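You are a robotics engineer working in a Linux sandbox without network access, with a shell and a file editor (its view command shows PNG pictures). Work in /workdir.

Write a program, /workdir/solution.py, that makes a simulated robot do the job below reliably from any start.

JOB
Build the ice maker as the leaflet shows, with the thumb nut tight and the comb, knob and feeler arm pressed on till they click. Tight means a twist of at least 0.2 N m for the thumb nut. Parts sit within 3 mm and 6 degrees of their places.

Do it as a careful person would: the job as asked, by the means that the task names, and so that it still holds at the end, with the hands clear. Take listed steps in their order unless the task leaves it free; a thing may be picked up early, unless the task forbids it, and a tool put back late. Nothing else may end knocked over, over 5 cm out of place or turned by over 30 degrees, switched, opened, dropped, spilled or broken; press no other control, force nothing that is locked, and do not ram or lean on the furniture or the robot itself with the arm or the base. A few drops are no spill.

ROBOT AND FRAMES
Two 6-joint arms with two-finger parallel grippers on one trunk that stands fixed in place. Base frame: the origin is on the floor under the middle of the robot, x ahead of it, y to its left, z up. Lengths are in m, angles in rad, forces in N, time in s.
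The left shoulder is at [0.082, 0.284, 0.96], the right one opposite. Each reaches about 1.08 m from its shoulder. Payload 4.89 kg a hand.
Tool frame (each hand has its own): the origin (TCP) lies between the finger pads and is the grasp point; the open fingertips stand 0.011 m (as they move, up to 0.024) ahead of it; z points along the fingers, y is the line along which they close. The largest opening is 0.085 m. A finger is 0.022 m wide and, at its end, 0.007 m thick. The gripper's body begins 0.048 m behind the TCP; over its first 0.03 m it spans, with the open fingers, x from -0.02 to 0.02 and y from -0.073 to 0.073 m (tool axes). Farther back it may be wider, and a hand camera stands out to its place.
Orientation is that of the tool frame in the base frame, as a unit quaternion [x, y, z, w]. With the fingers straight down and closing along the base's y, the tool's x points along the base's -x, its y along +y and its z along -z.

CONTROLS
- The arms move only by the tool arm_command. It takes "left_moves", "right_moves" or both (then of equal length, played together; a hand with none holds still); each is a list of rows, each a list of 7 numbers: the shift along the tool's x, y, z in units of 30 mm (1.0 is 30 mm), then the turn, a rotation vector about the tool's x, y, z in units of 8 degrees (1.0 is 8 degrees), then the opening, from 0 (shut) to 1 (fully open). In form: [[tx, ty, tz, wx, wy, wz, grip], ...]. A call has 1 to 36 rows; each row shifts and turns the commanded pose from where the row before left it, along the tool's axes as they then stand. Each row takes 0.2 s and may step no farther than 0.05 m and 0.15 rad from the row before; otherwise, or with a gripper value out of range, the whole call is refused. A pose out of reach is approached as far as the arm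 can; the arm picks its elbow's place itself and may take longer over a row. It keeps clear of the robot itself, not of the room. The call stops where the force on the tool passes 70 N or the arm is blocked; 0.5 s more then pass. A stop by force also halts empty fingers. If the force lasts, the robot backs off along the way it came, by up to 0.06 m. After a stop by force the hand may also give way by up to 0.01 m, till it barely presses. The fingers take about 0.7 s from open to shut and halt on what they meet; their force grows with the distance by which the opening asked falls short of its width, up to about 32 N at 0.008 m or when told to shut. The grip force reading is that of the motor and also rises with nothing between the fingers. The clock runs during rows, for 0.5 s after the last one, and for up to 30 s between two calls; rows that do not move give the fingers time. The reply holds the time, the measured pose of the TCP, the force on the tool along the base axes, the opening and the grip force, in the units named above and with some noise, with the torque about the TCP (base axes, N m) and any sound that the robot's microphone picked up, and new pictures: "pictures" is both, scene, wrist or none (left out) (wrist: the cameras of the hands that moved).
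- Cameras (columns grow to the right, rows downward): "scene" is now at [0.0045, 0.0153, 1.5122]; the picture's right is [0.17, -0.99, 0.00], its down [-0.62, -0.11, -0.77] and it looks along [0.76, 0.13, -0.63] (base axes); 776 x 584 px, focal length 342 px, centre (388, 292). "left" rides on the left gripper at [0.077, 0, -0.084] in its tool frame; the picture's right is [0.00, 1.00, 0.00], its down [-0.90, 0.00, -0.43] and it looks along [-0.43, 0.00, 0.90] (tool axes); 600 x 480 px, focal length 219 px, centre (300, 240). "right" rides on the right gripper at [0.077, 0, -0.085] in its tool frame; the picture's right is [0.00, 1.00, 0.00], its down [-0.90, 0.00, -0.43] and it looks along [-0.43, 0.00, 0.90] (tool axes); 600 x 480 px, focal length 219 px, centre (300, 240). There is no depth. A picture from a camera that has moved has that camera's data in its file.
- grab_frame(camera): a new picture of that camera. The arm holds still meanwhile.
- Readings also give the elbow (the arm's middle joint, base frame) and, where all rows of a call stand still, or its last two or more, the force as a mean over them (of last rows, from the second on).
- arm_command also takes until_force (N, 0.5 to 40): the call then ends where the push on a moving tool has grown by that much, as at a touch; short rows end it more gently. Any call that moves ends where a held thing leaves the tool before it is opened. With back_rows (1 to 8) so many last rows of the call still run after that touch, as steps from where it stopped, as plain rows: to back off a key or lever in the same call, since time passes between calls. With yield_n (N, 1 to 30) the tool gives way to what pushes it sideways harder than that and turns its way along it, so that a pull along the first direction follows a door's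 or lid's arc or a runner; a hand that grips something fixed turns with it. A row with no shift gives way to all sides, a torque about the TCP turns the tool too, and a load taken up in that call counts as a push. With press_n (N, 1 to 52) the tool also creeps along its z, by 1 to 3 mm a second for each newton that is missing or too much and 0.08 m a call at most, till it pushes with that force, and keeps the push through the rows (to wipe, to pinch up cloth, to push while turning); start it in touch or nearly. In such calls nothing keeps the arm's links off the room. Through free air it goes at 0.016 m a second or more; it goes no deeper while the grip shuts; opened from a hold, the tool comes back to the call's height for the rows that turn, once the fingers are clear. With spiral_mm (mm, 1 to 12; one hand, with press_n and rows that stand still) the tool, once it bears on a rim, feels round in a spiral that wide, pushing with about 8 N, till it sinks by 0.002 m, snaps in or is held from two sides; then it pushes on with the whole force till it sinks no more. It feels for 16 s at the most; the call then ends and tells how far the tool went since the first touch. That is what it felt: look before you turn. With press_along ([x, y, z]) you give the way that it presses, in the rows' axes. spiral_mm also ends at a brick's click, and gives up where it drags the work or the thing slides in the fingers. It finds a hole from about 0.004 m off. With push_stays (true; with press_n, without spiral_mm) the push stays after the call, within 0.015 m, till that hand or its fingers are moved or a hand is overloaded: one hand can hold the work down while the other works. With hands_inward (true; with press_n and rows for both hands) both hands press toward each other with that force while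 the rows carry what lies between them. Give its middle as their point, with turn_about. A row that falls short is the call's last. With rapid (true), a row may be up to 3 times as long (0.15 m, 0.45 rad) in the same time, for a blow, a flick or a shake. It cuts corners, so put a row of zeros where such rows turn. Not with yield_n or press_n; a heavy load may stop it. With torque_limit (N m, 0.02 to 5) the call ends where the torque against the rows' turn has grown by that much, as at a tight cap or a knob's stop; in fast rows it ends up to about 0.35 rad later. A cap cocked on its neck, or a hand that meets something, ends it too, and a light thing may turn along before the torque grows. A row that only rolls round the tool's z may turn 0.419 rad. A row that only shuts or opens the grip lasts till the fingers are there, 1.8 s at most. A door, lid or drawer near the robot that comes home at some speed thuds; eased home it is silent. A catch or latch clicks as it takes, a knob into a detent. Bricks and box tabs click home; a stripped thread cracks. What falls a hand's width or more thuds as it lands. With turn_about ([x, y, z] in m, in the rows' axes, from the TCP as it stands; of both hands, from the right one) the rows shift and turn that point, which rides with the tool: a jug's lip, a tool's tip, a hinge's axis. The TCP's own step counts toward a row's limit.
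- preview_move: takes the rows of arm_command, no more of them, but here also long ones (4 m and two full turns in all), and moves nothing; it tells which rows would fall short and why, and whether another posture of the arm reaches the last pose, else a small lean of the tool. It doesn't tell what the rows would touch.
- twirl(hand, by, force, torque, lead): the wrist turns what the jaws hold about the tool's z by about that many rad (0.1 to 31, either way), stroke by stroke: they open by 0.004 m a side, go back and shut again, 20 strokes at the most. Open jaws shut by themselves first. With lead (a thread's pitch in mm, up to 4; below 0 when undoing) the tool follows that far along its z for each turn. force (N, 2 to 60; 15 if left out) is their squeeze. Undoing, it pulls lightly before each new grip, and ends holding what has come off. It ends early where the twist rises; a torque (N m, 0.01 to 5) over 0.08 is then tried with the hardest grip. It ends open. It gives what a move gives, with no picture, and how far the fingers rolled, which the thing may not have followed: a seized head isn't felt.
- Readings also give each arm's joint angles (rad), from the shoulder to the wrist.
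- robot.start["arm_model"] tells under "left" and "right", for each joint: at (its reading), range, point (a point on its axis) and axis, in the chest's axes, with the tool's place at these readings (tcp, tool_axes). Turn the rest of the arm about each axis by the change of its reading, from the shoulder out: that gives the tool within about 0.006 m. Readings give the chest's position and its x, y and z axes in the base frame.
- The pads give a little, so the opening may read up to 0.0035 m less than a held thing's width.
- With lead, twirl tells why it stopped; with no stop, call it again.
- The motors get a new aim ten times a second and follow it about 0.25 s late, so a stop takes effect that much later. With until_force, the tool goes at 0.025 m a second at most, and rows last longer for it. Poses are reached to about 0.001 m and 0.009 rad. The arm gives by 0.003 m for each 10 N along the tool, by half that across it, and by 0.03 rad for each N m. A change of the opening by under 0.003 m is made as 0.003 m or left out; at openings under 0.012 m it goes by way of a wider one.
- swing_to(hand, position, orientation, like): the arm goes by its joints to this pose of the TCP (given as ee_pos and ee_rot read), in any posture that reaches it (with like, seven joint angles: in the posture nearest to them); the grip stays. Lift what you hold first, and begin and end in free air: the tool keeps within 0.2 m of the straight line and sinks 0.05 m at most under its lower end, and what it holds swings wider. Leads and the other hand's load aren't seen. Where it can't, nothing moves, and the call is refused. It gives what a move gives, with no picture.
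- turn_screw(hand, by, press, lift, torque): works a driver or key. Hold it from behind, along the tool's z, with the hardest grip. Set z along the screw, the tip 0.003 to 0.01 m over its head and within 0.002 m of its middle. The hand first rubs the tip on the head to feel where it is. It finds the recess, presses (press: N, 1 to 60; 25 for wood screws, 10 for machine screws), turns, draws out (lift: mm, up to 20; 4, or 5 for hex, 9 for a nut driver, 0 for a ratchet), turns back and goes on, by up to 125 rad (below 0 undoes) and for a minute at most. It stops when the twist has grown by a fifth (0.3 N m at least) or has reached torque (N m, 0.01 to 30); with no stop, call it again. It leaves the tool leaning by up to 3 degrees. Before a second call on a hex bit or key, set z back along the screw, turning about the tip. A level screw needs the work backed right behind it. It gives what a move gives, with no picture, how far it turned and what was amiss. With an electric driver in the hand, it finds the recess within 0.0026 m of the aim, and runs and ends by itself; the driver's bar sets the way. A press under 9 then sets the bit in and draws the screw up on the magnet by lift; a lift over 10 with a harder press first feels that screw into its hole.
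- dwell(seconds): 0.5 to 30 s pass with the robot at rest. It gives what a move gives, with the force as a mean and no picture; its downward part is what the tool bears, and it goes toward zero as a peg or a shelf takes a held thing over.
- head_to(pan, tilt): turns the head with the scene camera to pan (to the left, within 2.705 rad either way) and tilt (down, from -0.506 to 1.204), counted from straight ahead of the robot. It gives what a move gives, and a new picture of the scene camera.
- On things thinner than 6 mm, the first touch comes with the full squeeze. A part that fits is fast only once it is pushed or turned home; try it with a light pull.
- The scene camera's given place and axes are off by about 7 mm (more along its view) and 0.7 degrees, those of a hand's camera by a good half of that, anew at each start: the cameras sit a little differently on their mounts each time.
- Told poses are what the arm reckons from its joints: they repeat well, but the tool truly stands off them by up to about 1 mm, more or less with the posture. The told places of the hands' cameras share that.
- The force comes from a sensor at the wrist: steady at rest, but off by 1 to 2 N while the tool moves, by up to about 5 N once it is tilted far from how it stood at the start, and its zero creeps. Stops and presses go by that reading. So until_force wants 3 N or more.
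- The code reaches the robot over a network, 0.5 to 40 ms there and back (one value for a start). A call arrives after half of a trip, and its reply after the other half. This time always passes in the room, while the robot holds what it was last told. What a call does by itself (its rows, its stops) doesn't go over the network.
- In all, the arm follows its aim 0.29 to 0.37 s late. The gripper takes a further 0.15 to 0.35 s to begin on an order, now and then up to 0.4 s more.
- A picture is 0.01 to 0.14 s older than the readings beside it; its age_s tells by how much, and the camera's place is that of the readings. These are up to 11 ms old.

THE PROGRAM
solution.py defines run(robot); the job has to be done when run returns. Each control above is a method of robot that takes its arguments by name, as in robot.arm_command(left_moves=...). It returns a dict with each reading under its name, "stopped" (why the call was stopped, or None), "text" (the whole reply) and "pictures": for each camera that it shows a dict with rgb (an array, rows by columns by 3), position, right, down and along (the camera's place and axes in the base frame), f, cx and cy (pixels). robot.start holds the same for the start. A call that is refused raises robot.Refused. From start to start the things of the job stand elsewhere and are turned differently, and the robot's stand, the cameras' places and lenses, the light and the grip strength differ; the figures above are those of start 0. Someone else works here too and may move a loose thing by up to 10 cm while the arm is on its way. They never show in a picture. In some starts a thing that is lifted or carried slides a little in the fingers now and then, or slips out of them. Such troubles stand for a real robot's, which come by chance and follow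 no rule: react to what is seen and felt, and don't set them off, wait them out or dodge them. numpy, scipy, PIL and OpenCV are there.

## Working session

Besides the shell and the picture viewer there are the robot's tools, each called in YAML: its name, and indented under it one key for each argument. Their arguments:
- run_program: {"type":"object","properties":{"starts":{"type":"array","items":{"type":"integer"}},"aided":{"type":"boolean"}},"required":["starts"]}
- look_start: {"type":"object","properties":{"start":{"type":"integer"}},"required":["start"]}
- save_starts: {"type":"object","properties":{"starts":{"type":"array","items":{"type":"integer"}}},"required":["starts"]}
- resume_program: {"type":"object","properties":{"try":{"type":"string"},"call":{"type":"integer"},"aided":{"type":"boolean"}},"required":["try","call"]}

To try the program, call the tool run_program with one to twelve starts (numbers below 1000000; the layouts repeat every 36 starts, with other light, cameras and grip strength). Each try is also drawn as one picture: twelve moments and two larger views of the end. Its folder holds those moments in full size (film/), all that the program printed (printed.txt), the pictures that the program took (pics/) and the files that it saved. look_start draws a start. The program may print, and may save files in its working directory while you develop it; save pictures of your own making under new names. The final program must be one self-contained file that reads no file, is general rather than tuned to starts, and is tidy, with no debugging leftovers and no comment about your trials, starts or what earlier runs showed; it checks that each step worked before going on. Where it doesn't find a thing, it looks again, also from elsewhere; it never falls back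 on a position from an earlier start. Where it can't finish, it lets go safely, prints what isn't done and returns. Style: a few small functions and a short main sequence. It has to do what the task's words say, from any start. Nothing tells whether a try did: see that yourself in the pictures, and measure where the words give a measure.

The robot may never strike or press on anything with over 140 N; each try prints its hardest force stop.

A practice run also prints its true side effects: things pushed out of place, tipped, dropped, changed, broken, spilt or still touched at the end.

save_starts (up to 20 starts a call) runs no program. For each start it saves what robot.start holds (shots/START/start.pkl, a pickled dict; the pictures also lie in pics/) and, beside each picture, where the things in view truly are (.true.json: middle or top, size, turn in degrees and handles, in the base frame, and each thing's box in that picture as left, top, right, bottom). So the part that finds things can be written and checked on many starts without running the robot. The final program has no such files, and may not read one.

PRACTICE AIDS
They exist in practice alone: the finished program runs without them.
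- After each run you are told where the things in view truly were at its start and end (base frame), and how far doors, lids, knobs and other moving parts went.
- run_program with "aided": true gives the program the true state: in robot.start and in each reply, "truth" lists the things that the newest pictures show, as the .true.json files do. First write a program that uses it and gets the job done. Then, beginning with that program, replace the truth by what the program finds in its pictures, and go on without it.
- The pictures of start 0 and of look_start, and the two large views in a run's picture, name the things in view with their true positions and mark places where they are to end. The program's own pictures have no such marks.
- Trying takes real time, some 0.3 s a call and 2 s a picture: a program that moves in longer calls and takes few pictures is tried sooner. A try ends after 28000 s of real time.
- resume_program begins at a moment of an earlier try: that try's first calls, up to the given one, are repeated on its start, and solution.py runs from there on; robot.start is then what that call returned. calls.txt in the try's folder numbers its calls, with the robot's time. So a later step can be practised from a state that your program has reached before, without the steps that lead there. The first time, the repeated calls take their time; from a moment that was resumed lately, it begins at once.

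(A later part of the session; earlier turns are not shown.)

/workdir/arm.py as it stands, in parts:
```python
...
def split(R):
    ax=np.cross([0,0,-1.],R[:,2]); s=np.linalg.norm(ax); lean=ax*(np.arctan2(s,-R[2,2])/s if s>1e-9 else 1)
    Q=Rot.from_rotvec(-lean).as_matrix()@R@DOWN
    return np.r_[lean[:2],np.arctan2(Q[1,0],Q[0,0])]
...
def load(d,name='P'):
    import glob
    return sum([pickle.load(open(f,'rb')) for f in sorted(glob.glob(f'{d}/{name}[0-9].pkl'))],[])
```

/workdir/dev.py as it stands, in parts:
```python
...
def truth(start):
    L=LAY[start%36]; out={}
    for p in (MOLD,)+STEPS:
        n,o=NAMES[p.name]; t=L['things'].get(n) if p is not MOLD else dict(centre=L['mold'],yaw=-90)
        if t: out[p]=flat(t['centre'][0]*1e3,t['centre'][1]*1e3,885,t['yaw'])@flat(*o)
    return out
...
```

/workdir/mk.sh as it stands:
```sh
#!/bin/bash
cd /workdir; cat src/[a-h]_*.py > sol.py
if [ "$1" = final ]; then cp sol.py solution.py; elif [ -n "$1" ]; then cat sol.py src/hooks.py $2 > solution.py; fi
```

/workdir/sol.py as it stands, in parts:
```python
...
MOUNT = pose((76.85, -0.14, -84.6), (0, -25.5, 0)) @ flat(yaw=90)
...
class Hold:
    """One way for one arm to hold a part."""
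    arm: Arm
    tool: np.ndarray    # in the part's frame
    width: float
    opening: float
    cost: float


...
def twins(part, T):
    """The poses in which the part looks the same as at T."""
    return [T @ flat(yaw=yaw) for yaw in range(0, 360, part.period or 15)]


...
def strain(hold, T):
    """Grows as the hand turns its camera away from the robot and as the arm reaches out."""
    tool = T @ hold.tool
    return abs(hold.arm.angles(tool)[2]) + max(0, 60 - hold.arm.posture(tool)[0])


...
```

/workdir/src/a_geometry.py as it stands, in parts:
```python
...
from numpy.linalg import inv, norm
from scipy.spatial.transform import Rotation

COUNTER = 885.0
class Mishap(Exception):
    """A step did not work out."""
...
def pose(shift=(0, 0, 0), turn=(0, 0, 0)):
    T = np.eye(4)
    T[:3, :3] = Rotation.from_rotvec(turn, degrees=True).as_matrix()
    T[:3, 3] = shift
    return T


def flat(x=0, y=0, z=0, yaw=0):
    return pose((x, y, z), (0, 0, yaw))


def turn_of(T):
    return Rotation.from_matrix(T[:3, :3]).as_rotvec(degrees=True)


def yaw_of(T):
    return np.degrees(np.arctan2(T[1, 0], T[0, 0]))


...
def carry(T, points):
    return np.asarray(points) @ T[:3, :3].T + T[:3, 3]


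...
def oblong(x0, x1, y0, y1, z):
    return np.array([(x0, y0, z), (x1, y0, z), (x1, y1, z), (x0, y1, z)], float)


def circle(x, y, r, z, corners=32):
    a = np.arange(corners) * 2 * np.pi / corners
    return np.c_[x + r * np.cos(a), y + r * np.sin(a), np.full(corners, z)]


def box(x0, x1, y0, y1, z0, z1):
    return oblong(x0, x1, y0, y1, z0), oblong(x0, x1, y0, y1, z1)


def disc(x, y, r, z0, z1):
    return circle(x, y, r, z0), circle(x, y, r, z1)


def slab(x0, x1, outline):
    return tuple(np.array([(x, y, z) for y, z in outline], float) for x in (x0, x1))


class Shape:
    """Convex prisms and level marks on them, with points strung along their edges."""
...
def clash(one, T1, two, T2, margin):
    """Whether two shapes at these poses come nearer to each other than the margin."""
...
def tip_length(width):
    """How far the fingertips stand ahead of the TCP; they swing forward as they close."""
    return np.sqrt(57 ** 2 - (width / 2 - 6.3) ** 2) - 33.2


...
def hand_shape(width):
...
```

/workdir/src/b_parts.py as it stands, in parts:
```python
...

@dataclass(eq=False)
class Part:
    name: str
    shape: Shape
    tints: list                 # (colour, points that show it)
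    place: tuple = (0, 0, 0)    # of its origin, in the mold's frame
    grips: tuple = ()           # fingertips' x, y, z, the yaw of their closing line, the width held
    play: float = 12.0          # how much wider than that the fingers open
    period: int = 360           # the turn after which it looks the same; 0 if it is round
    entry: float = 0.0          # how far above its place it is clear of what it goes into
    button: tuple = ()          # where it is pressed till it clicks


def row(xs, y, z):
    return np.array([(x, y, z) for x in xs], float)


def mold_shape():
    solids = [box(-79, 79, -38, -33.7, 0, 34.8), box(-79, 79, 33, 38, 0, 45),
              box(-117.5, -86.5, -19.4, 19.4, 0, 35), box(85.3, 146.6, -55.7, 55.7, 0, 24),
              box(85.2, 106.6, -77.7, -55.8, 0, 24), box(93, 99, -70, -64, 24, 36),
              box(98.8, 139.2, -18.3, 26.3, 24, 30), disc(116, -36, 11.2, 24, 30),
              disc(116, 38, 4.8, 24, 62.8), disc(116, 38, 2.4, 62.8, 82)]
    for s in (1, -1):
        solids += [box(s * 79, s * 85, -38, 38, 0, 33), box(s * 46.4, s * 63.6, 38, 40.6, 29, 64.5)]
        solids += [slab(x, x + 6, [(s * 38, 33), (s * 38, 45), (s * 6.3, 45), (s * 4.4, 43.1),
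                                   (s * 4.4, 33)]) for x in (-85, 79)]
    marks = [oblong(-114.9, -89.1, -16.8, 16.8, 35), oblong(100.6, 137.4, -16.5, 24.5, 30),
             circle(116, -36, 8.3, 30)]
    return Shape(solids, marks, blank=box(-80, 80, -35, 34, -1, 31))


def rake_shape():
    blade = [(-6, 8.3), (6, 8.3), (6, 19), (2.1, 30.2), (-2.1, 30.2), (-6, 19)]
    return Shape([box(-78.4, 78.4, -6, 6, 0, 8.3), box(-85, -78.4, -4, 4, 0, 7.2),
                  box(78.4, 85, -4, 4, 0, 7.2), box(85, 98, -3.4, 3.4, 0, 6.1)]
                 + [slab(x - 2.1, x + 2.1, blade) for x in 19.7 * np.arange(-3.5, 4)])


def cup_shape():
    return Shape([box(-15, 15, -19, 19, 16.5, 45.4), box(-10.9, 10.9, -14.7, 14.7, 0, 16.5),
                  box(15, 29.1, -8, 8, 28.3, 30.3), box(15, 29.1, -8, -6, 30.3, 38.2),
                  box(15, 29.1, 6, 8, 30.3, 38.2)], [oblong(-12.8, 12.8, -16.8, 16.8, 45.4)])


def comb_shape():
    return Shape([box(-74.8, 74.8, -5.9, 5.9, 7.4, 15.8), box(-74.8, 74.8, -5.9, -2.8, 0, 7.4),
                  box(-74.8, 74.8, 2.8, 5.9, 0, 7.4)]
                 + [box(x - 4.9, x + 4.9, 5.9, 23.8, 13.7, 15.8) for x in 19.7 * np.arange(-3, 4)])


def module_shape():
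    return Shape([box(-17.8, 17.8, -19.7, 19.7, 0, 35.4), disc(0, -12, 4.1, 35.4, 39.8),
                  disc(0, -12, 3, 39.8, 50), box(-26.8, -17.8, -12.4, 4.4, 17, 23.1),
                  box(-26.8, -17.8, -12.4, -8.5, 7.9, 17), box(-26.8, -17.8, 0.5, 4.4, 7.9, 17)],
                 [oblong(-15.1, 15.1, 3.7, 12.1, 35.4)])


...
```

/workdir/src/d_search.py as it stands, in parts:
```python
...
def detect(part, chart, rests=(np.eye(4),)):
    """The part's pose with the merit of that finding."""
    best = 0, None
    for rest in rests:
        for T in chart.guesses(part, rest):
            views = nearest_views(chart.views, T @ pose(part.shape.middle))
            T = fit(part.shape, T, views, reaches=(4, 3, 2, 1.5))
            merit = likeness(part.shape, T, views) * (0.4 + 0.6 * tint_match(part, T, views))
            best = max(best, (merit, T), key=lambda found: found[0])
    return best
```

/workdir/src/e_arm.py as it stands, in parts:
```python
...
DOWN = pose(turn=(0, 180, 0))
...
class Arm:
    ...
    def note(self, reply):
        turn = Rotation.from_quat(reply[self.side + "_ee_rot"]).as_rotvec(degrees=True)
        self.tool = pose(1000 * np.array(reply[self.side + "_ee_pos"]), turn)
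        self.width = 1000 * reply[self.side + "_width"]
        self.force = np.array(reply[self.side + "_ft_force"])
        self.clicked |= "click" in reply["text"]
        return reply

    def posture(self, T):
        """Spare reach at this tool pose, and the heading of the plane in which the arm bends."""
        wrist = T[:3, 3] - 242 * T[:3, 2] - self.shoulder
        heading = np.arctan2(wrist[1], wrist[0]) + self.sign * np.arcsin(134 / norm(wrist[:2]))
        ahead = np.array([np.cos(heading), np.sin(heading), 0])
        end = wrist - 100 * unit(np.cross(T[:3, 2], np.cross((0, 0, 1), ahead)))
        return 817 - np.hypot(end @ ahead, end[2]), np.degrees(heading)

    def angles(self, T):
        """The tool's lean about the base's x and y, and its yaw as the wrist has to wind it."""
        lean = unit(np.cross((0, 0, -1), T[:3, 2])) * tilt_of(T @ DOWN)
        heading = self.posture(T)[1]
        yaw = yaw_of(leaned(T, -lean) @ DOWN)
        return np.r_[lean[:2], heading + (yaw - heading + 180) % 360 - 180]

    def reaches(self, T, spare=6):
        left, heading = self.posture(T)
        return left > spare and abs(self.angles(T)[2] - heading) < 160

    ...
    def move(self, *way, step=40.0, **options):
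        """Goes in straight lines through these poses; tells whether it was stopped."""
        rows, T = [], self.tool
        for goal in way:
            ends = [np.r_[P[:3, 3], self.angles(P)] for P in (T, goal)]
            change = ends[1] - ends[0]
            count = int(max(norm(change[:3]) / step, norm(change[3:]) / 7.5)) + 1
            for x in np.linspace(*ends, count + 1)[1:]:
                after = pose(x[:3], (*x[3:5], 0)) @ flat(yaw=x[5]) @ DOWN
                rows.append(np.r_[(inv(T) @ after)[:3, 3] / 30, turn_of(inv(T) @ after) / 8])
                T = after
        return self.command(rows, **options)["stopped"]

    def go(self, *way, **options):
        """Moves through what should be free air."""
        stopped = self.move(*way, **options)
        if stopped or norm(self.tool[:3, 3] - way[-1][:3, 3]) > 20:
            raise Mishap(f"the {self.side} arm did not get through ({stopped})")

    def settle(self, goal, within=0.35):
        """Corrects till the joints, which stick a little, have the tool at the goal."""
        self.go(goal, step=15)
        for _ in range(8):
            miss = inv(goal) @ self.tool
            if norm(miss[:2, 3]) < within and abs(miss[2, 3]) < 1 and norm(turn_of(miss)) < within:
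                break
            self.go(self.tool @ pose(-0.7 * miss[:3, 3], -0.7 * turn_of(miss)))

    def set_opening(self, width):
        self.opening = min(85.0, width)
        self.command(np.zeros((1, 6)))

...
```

View /workdir/v/a.jpg

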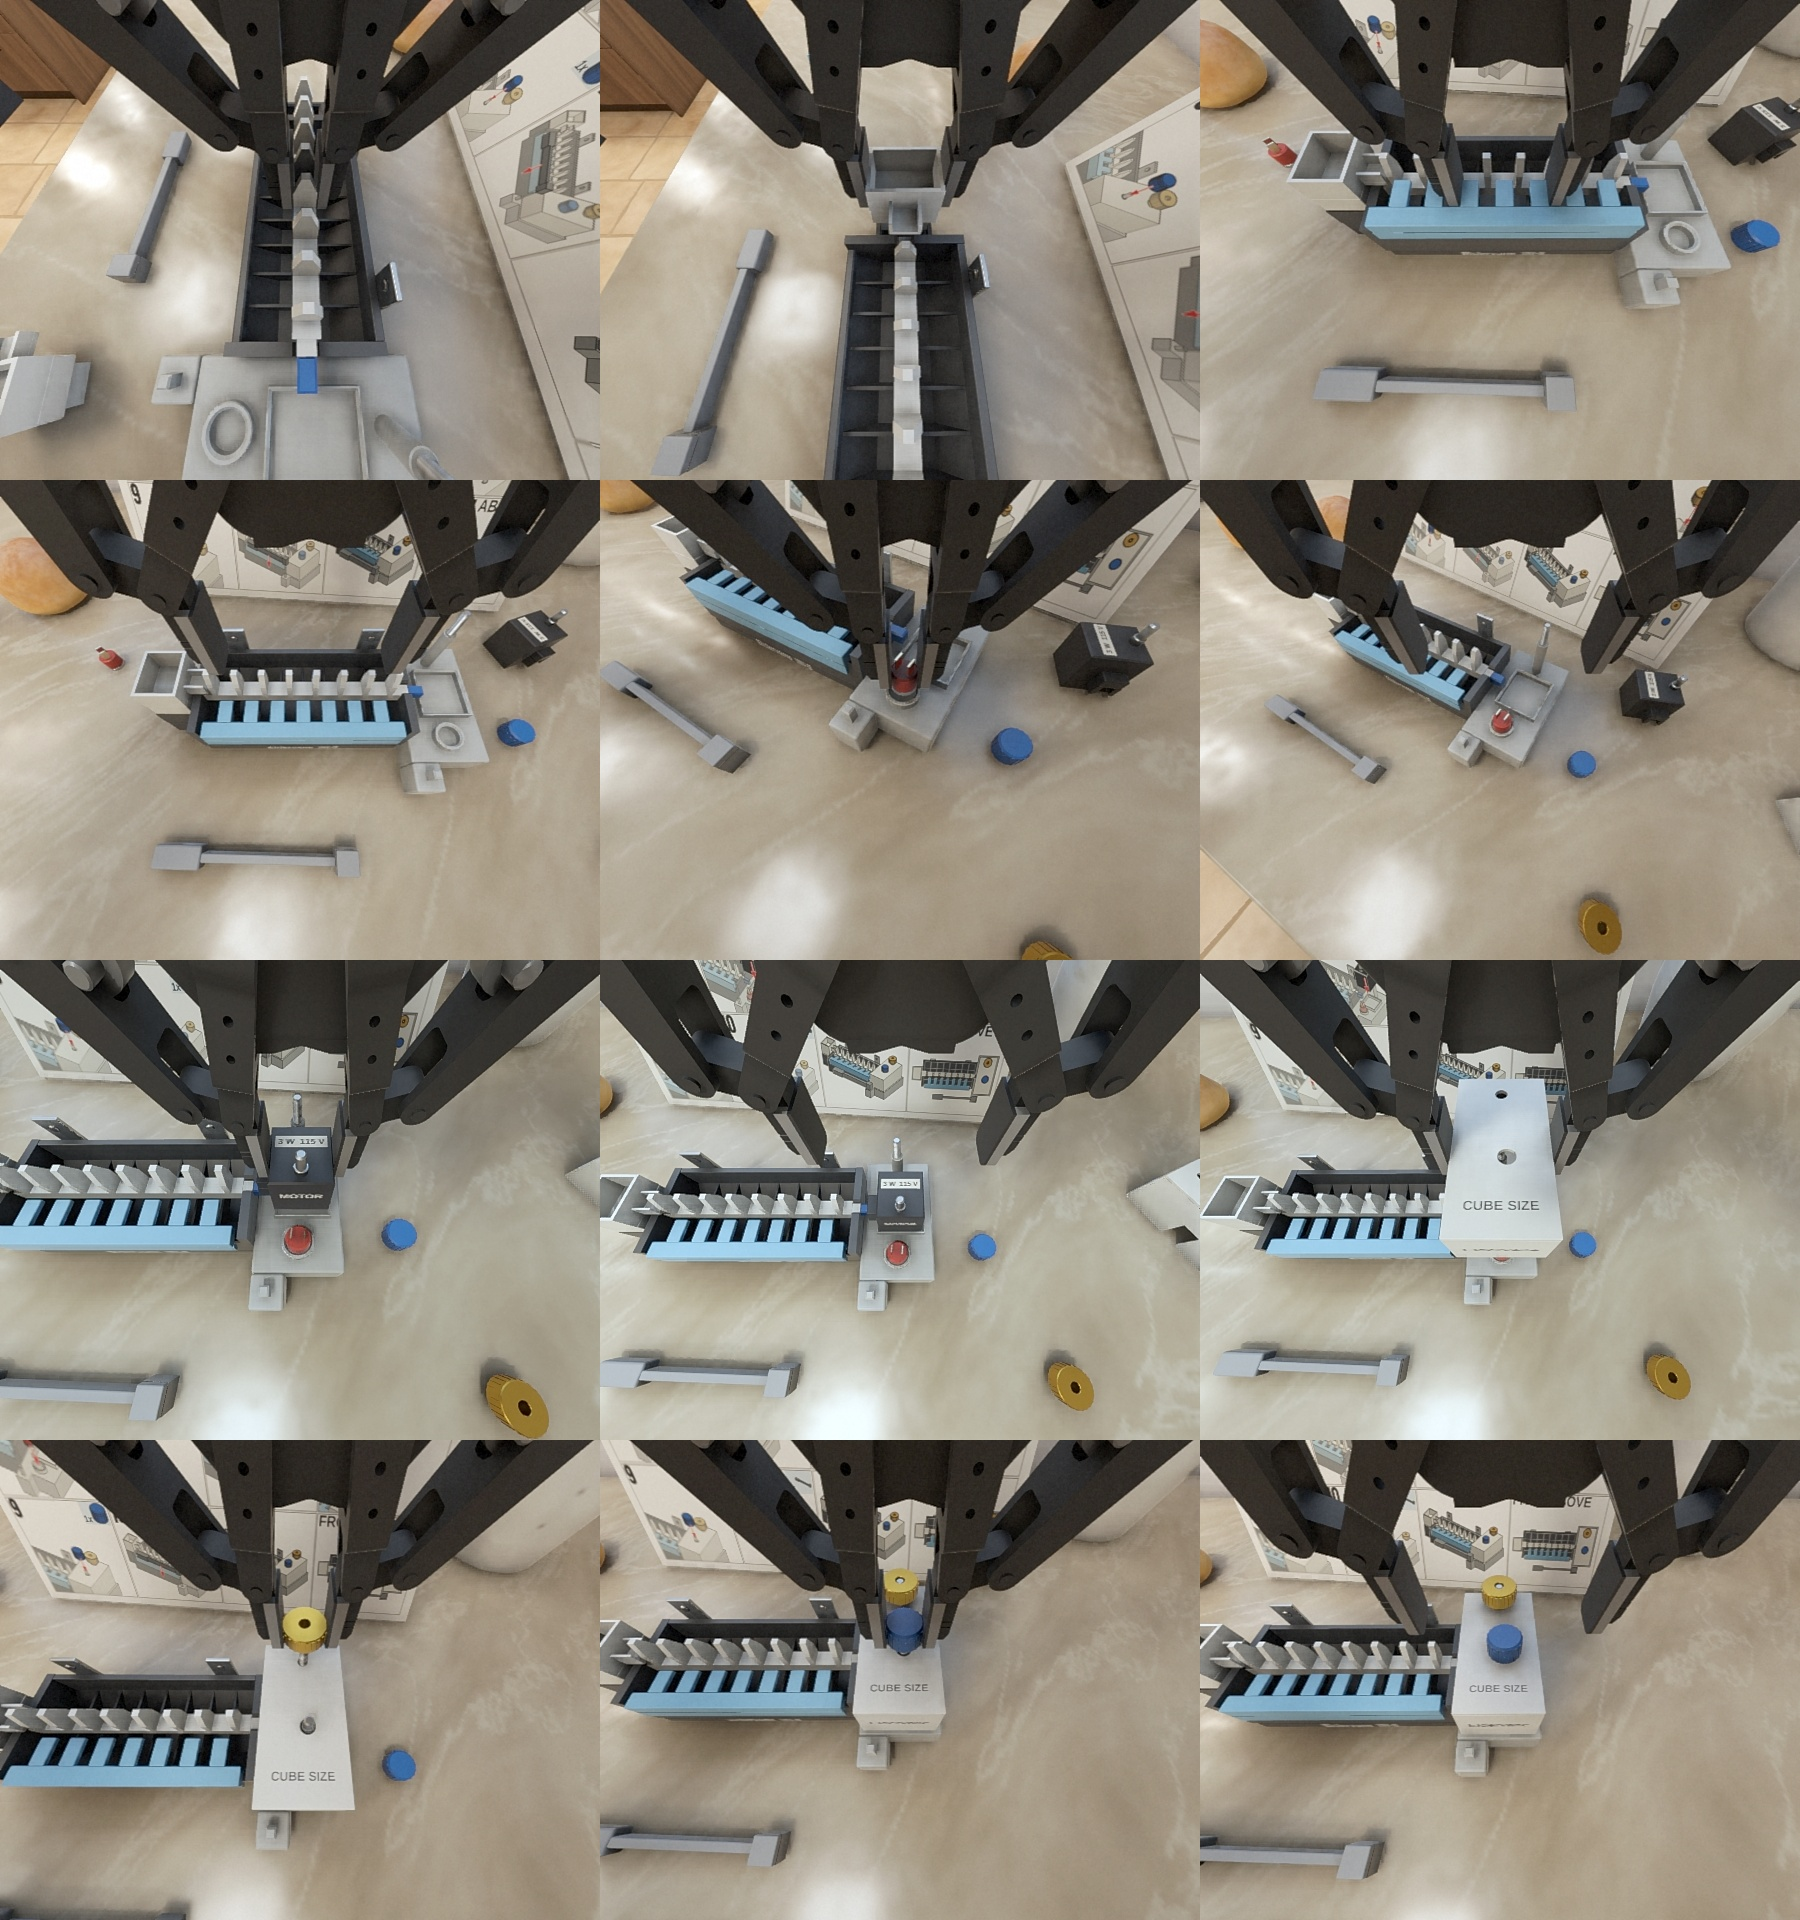

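```bash
cd /workdir && python3 - <<'E'
s=open('src/b_parts.py').read()
a=s.index('@dataclass'); b=s.index('def row(')
s=s[:a]+'''@dataclass(eq=False)
class Part:
    name: str
    shape: Shape
    tints: list                 # (colour, points that show it)
    grips: tuple                # fingertips' x, y, z, the yaw of their closing line, the width held
    place: tuple = (0, 0, 0)    # of its origin, in the mold's frame
    entry: float = 0.0          # how far above its place it is clear of what it goes into
    proud: float = 0.0          # how far above its place it stops before it is pressed or screwed
    play: float = 12.0          # how much wider than the part the fingers open
    period: int = 360           # the turn after which it looks the same; 0 if it is round
    plain: float = 0.45         # the least merit at which it counts as seen


'''+s[b:]
a=s.index('def mold_shape')
s=s[:a]+'''def mold_shape():
    solids = [box(-79, 79, -38, -33.7, 0, 35.5), box(-79, 79, 33, 38, 0, 45.7),
              box(-117.5, -86.5, -19.4, 19.4, 0, 35.7), box(85.3, 146.6, -55.7, 55.7, 0, 25),
              box(85.2, 106.6, -77.7, -55.8, 0, 25), box(93, 99, -70, -64, 25, 36.7),
              box(98.8, 139.2, -18.3, 26.3, 25, 30.7), disc(116, -36, 11.2, 25, 30.7),
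              disc(116, 38, 4.8, 25, 63.5), disc(116, 38, 2.4, 63.5, 82.7)]
    for s in (1, -1):
        solids += [box(s * 79, s * 85, -38, 38, 0, 33.7), box(s * 46.4, s * 63.6, 38, 40.6, 29.7, 65.2)]
        solids += [slab(x, x + 6, [(s * 38, 33.7), (s * 38, 45.7), (s * 6.3, 45.7), (s * 4.4, 43.8),
                                   (s * 4.4, 33.7)]) for x in (-85, 79)]
    marks = [oblong(-114.9, -89.1, -16.8, 16.8, 35.7), oblong(100.6, 137.4, -16.5, 24.5, 30.7),
             circle(116, -36, 8.3, 30.7)]
    return Shape(solids, marks, blank=box(-80, 80, -35, 34, -1, 31))


def rake_shape():
    blade = [(-6, 8.9), (6, 8.9), (6, 19.6), (2.1, 30.8), (-2.1, 30.8), (-6, 19.6)]
    return Shape([box(-78.4, 78.4, -6, 6, 0, 8.9), box(-85, -78.4, -4, 4, 0, 7.8),
                  box(78.4, 85, -4, 4, 0, 7.8), box(85, 98, -3.4, 3.4, 0, 6.7)]
                 + [slab(x - 2.1, x + 2.1, blade) for x in 19.7 * np.arange(-3.5, 4)])


def cup_shape():
    return Shape([box(-15, 15, -19, 19, 17, 45.9), box(-10.9, 10.9, -14.7, 14.7, 0, 17),
                  box(15, 29.1, -8, 8, 28.8, 30.8), box(15, 29.1, -8, -6, 30.8, 38.7),
                  box(15, 29.1, 6, 8, 30.8, 38.7)], [oblong(-12.8, 12.8, -16.8, 16.8, 45.9)])


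def comb_shape():
    return Shape([box(-74.8, 74.8, -5.9, 5.9, 8, 16.5), box(-74.8, 74.8, -5.9, -2.8, 0, 8),
                  box(-74.8, 74.8, 2.8, 5.9, 0, 8)]
                 + [box(x - 4.9, x + 4.9, 5.9, 23.8, 14.4, 16.5) for x in 19.7 * np.arange(-3, 4)])


def thermostat_shape():
    return Shape([disc(0, 0, 7.8, 0, 15)] + [box(x - 0.4, x + 0.4, -3, 3, 15, 23) for x in (-3.9, 3.9)])


def module_shape():
    return Shape([box(-17.8, 17.8, -19.7, 19.7, 0, 35.8), disc(0, -12, 4.1, 35.8, 40.2),
                  disc(0, -12, 3, 40.2, 50.4), box(-26.8, -17.8, -12.4, 4.4, 17.4, 23.5),
                  box(-26.8, -17.8, -12.4, -8.5, 8.3, 17.4), box(-26.8, -17.8, 0.5, 4.4, 8.3, 17.4)],
                 [oblong(-15.1, 15.1, 3.7, 12.1, 35.8)])


def cover_shape():
    return Shape([box(-26.8, 26.8, -51.7, 51.7, 0, 40.3)],
                 [circle(0, 37.8, 3.6, 40.3), circle(3, -8.1, 4.8, 40.3)])


def nut_shape():
    return Shape([disc(0, 0, 12.4, 6.2, 16.4), disc(0, 0, 4.9, 0, 6.2)], [circle(0, 0, 3.2, 16.4)])


def feeler_shape():
    return Shape([box(-7.9, 7.9, -7.9, 7.9, 0, 17.3), box(-105.5, -7.9, -2.8, 2.8, 0.5, 12.1),
                  box(-139.2, -105.5, -7.6, 7.6, 0, 11.7)])


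def round_grips(z, width):
    return tuple((0, 0, z, yaw, width) for yaw in range(0, 180, 15))


MOLD = Part("mold", mold_shape(),
            [("dark", row(range(-70, 71, 28), 0, 25)), ("pale", row((112, 126), -48, 25))],
            ((28, 0, 14, 90, 76), (0, 0, 14, 90, 76), (28, -2, 22, 90, 80)))
RAKE = Part("ejector rake", rake_shape(),
            [("pale", row(range(-60, 61, 20), 0, 8)), ("blue", row((90, 94), 0, 5))],
            tuple((x, 0, 3, 90, 12) for x in (0, 39.4, -39.4)), (0, 0, 34), entry=12, plain=0.3)
CUP = Part("fill cup", cup_shape(), [("pale", oblong(-14, 14, -18, 18, 44))],
           ((0, 0, 23, 90, 38),), (-102, 0, 20), entry=16)
COMB = Part("stripper comb", comb_shape(), [("blue", row(range(-60, 61, 20), 0, 15))],
            ((0, 17.8, 12, 0, 49.5), (0, 9, 3, 90, 29.7), (39.4, 9, 3, 90, 29.7), (-39.4, 9, 3, 90, 29.7)),
            (0, -36, 28.5), entry=8, proud=1.5, play=3)
THERMOSTAT = Part("thermostat", thermostat_shape(), [("red", circle(0, 0, 5, 11, 6))],
                  round_grips(7, 15.7), (116, -36, 26), entry=5, period=180, plain=0.3)
MODULE = Part("drive module", module_shape(),
              [("dark", oblong(-12, 12, -14, -2, 35)), ("pale", row((-13, 13), 8, 35.8))],
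              ((0, 0, 25.5, 0, 36), (2, 0, 12, 90, 39.6)), (119, 4, 26), entry=9)
COVER = Part("head cover", cover_shape(),
             [("pale", oblong(-18, 18, -22, 22, 40)), ("dark", np.array([(0, 37.8, 40), (3, -8.1, 40)]))],
             ((0, 0, 23, 0, 54), (0, 25, 23, 0, 54), (0, -25, 23, 0, 54)), (116, 0, 26), entry=57, play=8)
NUT = Part("thumb nut", nut_shape(), [("gold", circle(0, 0, 8, 15, 6))],
           round_grips(4, 24.7), (116, 38, 66.5), entry=17, proud=6, period=0, plain=0.35)
KNOB = Part("size knob", Shape([disc(0, 0, 11.1, 0, 13.8)]), [("blue", circle(0, 0, 7, 12, 6))],
            round_grips(3.5, 22), (119, -8, 66.5), entry=11, proud=1.5, period=0)
FEELER = Part("feeler arm", feeler_shape(), [("pale", row((0, -115, -130), 0, 11))],
              ((-29, 0, 2.5, 90, 5.6), (-70, 0, 2.5, 90, 5.6)), (96, -67, 26), entry=11, proud=1.5, play=11)
STEPS = (RAKE, CUP, COMB, THERMOSTAT, MODULE, COVER, NUT, KNOB, FEELER)
CLICKING = (COMB, KNOB, FEELER)
'''
open('src/b_parts.py','w').write(s)
s=open('src/d_search.py').read()
s=s.replace("(0.4 + 0.6 * tint_match","(0.2 + 0.8 * tint_match")
open('src/d_search.py','w').write(s)
s=open('src/e_arm.py').read()
s=s.replace('self.clicked |= "click" in reply["text"]','self.clicked |= any(sound in str(reply.get("heard")) for sound in ("snap", "click"))')
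s=s.replace("norm(change[3:]) / 7.5","norm(change[3:]) / 7")
a=s.index('    def settle'); b=s.index('    def set_opening')
s=s[:a]+'''    def settle(self, goal, held=np.eye(4)):
        """Corrects till the joints, which stick a little, have the tool or its load at the goal."""
        self.go(goal @ inv(held), step=15)
        for _ in range(6):
            miss = inv(goal) @ self.tool @ held
            if norm(miss[:2, 3]) < 0.45 and abs(miss[2, 3]) < 1.2 and abs(turn_of(miss)).max() < 0.45:
                break
            self.go(self.tool @ held @ pose(-0.7 * miss[:3, 3], -0.7 * turn_of(miss)) @ inv(held))

'''+s[b:]
open('src/e_arm.py','w').write(s)
E
cat > src/f_plan.py <<'E'


# ---------------------------------------------------------------- choosing grips and places

@dataclass
class Hold:
    """One way for one arm to hold a part."""
    arm: Arm
    tool: np.ndarray    # in the part's frame
    width: float
    opening: float
    cost: float


def backed(T, by):
    return T @ pose((0, 0, -by))


def twins(part, T):
    """The poses in which the part looks the same as at T."""
    return [T @ flat(yaw=yaw) for yaw in range(0, 360, part.period or 30)]


def nearest_twin(part, T, like):
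    yaw = yaw_of(inv(T) @ like)
    return T @ flat(yaw=part.period * round(yaw / part.period) if part.period else yaw)


def holds_of(part, arms, leans=(0,)):
    for arm, (rank, (x, y, z, yaw, width)), flip, lean in product(
            arms, enumerate(part.grips), (0, 180), leans):
        tips = flat(x, y, z + 9 * abs(np.sin(np.radians(lean))), yaw + flip + 90)
        tool = backed(tips @ DOWN @ pose(turn=(0, lean, 0)), tip_length(width))
        cost = 8 * abs(lean) + 150 * (part.period == 360 and rank > 0)
        yield Hold(arm, tool, width, min(85, width + part.play), cost)


def in_reach(hold, T, rise=25):
    return all(hold.arm.reaches(backed(T @ hold.tool, by)) for by in (0, rise))


def strain(hold, T):
    """Grows as the hand turns its camera away from the robot and as the arm reaches out."""
    tool = T @ hold.tool
    return abs(hold.arm.angles(tool)[2]) + max(0, 60 - hold.arm.posture(tool)[0])


def has_room(hold, T, things, margin=3):
    hand = hand_shape(round(hold.opening))
    return not any(clash(hand, T @ hold.tool, shape, S, margin) for shape, S in things)


def between(T1, T2, count=5):
    move = inv(T1) @ T2
    return [T1 @ pose(s * move[:3, 3], s * turn_of(move)) for s in np.linspace(0, 1, count)]


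class Layout:
    """Where the things are, and what follows from that for the arms."""

    def __init__(self, arms):
        self.arms = arms
        self.where = {}     # poses of the mold and of the loose parts
        self.built = {}     # poses of the parts that are in, in the mold's frame
        self.area = None    # outline of the patch of counter on which the kit was laid out

    def things(self, *but):
        poses = self.where | {part: self.where[MOLD] @ T for part, T in self.built.items()}
        return [(part.shape, T) for part, T in poses.items() if part not in but]

    def mark_area(self):
        corners = np.vstack([carry(T, shape.corners) for shape, T in self.things()])
        self.area = ConvexHull(corners[:, :2])

    def on_area(self, part, T):
        sides = self.area.equations
        return (carry(T, part.shape.corners)[:, :2] @ sides[:, :2].T + sides[:, 2]).max() < 6

    def can_take(self, hold, part, T):
        """Whether the hand gets there, with its camera clear of what stands behind the kit."""
        return (in_reach(hold, T) and (T @ hold.tool @ MOUNT)[0, 3] < self.area.max_bound[0] + 25
                and has_room(hold, T, self.things(part)))

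    def takes(self, part, leans=(0,)):
        T = self.where[part]
        holds = [hold for hold in holds_of(part, self.arms, leans) if in_reach(hold, T)]
        holds.sort(key=lambda hold: hold.cost + strain(hold, T))
        return [hold for hold in holds if self.can_take(hold, part, T)]

    def puts(self, part, holds):
        """The holds with which the part goes into its place, each with the seat that suits it best."""
        M, found = self.where[MOLD], []
        for hold in holds:
            seats = [seat for seat in twins(part, pose(part.place))
                     if in_reach(hold, M @ seat, part.entry + 6)]
            seat = min(seats, key=lambda seat: strain(hold, M @ seat), default=None)
            if seats and has_room(hold, M @ seat, self.things(part), 0.2):
                found.append((hold, seat))
        return found

    def direct_way(self, part):
        def cost(way):
            return way[0].cost + strain(way[0], self.where[part]) + strain(way[0], self.where[MOLD] @ way[1])
        return min(self.puts(part, self.takes(part)), key=cost, default=None)

    def free_spots(self, part, avoid=()):
        """Upright poses of the part with room all round, the nearest first."""
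        T, centred = self.where[part], pose(-part.shape.middle * (1, 1, 0))
        grid = np.mgrid[500:1000:20, -660:660:20].reshape(2, -1).T
        for xy in grid[np.argsort(norm(grid - carry(T, part.shape.middle)[:2], axis=1))]:
            for turn in sorted(range(-180, 180, 30), key=abs):
                S = flat(*xy, COUNTER, yaw_of(T) + turn) @ centred
                if self.on_area(part, S) and not any(clash(part.shape, S, shape, other, 20)
                                                     for shape, other in [*self.things(part), *avoid]):
                    yield S

    def relay(self, part, avoid=None):
        """A hold and a spot to set the part down at: out of the way, or else handy for putting in."""
        takes = self.takes(part, LEANS)
        puts = [hold for hold, _ in self.puts(part, holds_of(part, self.arms))]
        for S in self.free_spots(part, avoid or ()) if takes and (puts or avoid) else ():
            if avoid or any(in_reach(hold, S, 50) and self.can_take(hold, part, S) for hold in puts):
                for hold in takes:
                    if self.can_take(hold, part, S):
                        return hold, S
        raise Mishap(f"there is no way to bring the {part.name} to hand")

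    def arms_for(self, part, M):
        over = M @ flat(*part.place) @ flat(*part.grips[0][:2], part.grips[0][2] + part.entry + 30) @ DOWN
        return [arm for arm in self.arms if arm.posture(over)[0] > 12]

    def in_the_way(self, M):
        path = between(self.where[MOLD], M)[1:]
        return [part for part, T in self.where.items() if part is not MOLD
                and any(clash(MOLD.shape, P, part.shape, T, 10) for P in path)]

    def mold_spot(self):
        """The handiest pose of the mold in which an upright hand reaches all its empty places."""
        M, todo = self.where[MOLD], [part for part in STEPS if part not in self.built]
        if all(self.arms_for(part, M) for part in todo):
            return None
        takers = {part: {hold.arm for hold in self.takes(part)} for part in todo if part in self.where}
        spots = []
        for x, y in product(range(-160, 1, 10), range(-100, 101, 10)):
            S = pose((x, y, 0)) @ M
            arms = {part: set(self.arms_for(part, S)) for part in todo}
            if all(arms.values()) and self.on_area(MOLD, pose((20, 0, 0)) @ S):
                spots.append((np.hypot(x, y) + 15 * sum(not arms[p] & takers[p] for p in takers), S))
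        if not spots:
            raise Mishap("there is no room to draw the mold nearer")
        spots.sort(key=lambda spot: spot[0])
        return min(spots[:60], key=lambda spot: spot[0] + 25 * len(self.in_the_way(spot[1])))[1]
E
sed -i 's/^from scipy.spatial.transform import Rotation/from scipy.spatial import ConvexHull\nfrom scipy.spatial.transform import Rotation/' src/a_geometry.py
sed -i 's/^@dataclass$/LEANS = (0, 10, -10, 20, -20, 30, -30)\n\n\n@dataclass/' src/f_plan.py
./mk.sh
cat > dry.py <<'E'
from dev import *
import sys
class R: start=pickle.load(open('shots/0/start.pkl','rb'))
arms=[Arm(R,s) for s in ('left','right')]
for s in map(int,sys.argv[1:]) if sys.argv[1:] else range(36):
    t0=time.time(); L=Layout(arms); L.where=truth(s); out=[]
    miss=[p.name for p in STEPS if p not in L.where]; L.mark_area()
    try:
        M=L.mold_spot()
        if M is not None:
            out.append('pull%s'%(M-L.where[MOLD])[:2,3].round())
            for p in L.in_the_way(M):
                h,S_=L.relay(p,[(MOLD.shape,P) for P in between(L.where[MOLD],M)]); out.append('clear:'+p.name.split()[-1]); L.where[p]=S_
            h=[h for h in L.takes(MOLD,LEANS) if L.can_take(h,MOLD,M)][0]; out.append('%s%d'%(h.arm.side[0],h.cost)); L.where[MOLD]=M
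        for p in STEPS:
            if p not in L.where: continue
            w=L.direct_way(p)
            if not w:
                h,S_=L.relay(p); out.append('relay:%s(%s%d,%d)'%(p.name.split()[-1],h.arm.side[0],h.cost,norm((S_-L.where[p])[:2,3]))); L.where[p]=S_; w=L.direct_way(p)
            if w[0].cost: out.append('alt:'+p.name.split()[-1])
            L.built[p]=w[1]; del L.where[p]
    except (Mishap,IndexError) as e: out.append('FAIL %r'%e)
    print(s,*out,miss or '','%.0fs'%(time.time()-t0),flush=True)
E
time python3 dry.py
```

```text
0  1s
1 pull[-40.  10.] clear:arm r0 relay:comb(l80,183) relay:thermostat(l0,118)  6s
2 pull[-40. -10.] l0  2s
3 pull[-90. -10.] clear:arm l80  2s
4 pull[-20.   0.] l0  3s
5 pull[-40. -10.] clear:nut l0 relay:knob(r80,27)  4s
6 alt:rake relay:comb(l0,160) relay:thermostat(l80,116)  3s
7 pull[-20.   0.] r0 relay:comb(l150,145)  3s
8 pull[-40. -10.] clear:arm l0 relay:comb(l150,19) alt:arm  3s
9 pull[-20. -50.] l0  2s
10 pull[-40. -10.] l0 FAIL Mishap('there is no way to bring the feeler arm to hand')  3s
11 alt:rake relay:module(r80,13)  1s
12 pull[-40. -10.] l0 relay:nut(r160,106) relay:arm(l230,46)  4s
13 alt:rake relay:thermostat(l0,154) relay:module(r0,10)  3s
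14 relay:nut(r0,38)  2s
15 pull[-40. -30.] r0 relay:comb(l160,138) ['thermostat'] 2s
16 pull[-40. -10.] l0 FAIL Mishap('there is no way to bring the feeler arm to hand')  2s
17 alt:rake relay:thermostat(l0,26)  2s
18 relay:comb(l150,226) relay:thermostat(l80,186) relay:module(r0,9)  6s
19 pull[-40. -10.] l0  3s
20 pull[-20.   0.] r0 relay:comb(l0,40) relay:nut(r80,42)  3s
21 pull[-30. -30.] l0  2s
22 alt:rake relay:thermostat(l0,56)  2s
23 pull[-20.   0.] l0 relay:comb(l0,2) relay:module(r0,7)  3s
24 pull[-20.   0.] l0 relay:thermostat(l80,28)  3s
25 pull[-20.   0.] l0  2s
26 relay:rake(l0,66) alt:rake relay:thermostat(l0,105)  3s
27  1s
28 relay:rake(l0,105)  1s
29 pull[-40.  10.] r0 relay:rake(l80,147) alt:rake relay:comb(l310,198) FAIL Mishap('there is no way to bring the feeler arm to hand')  3s
30 pull[-20.   0.] r0 relay:comb(l0,131) relay:thermostat(l80,110)  5s
31 pull[-60. -20.] clear:nut l160 relay:thermostat(l0,115) FAIL Mishap('there is no way to bring the feeler arm to hand')  6s
32 alt:rake  1s
33 pull[-40.  10.] r0 relay:comb(l0,50) relay:thermostat(l0,128)  4s
34 pull[-40.  10.] r0 relay:rake(l0,151) relay:comb(l0,378) relay:thermostat(l0,20)  5s
35 pull[-50.   0.] l0 relay:nut(r80,24)  3s
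real	1m46.549s
user	1m44.947s
sys	0m0.316s
```

```bash
cd /workdir && ls && ls src runs | head -60 && wc -l src/*.py && cat mk.sh
```

```text
__pycache__
arm.py
ba.py
data
dev.py
dims.pkl
dry.py
fitdims.py
fitgrip.py
grip.pkl
layouts.pkl
layouts.txt
lib.py
mk.sh
pics
rect.py
runs
sheet.py
shots
sol.py
solution.py
src
stands.py
start0
t1.py
t2.py
tri.py
v
vis.py
x1.py
x2.py
runs:
002_start1
004_start2
005_start0
006_start0
007_start0
008_start0
009_start37
009_start39
009_start41
009_start42
009_start48
009_start51
009_start56
009_start60
009_start63
009_start65
009_start67
009_start70
010_start0
011_start0

src:
a_geometry.py
b_parts.py
c_vision.py
d_search.py
e_arm.py
f_plan.py
g_bench.py
hooks.py
  155 src/a_geometry.py
  112 src/b_parts.py
  153 src/c_vision.py
  109 src/d_search.py
  105 src/e_arm.py
  155 src/f_plan.py
  112 src/g_bench.py
   24 src/hooks.py
  925 total
#!/bin/bash
cd /workdir; cat src/[a-h]_*.py > sol.py
if [ "$1" = final ]; then cp sol.py solution.py; elif [ -n "$1" ]; then cat sol.py src/hooks.py $2 > solution.py; fi
```

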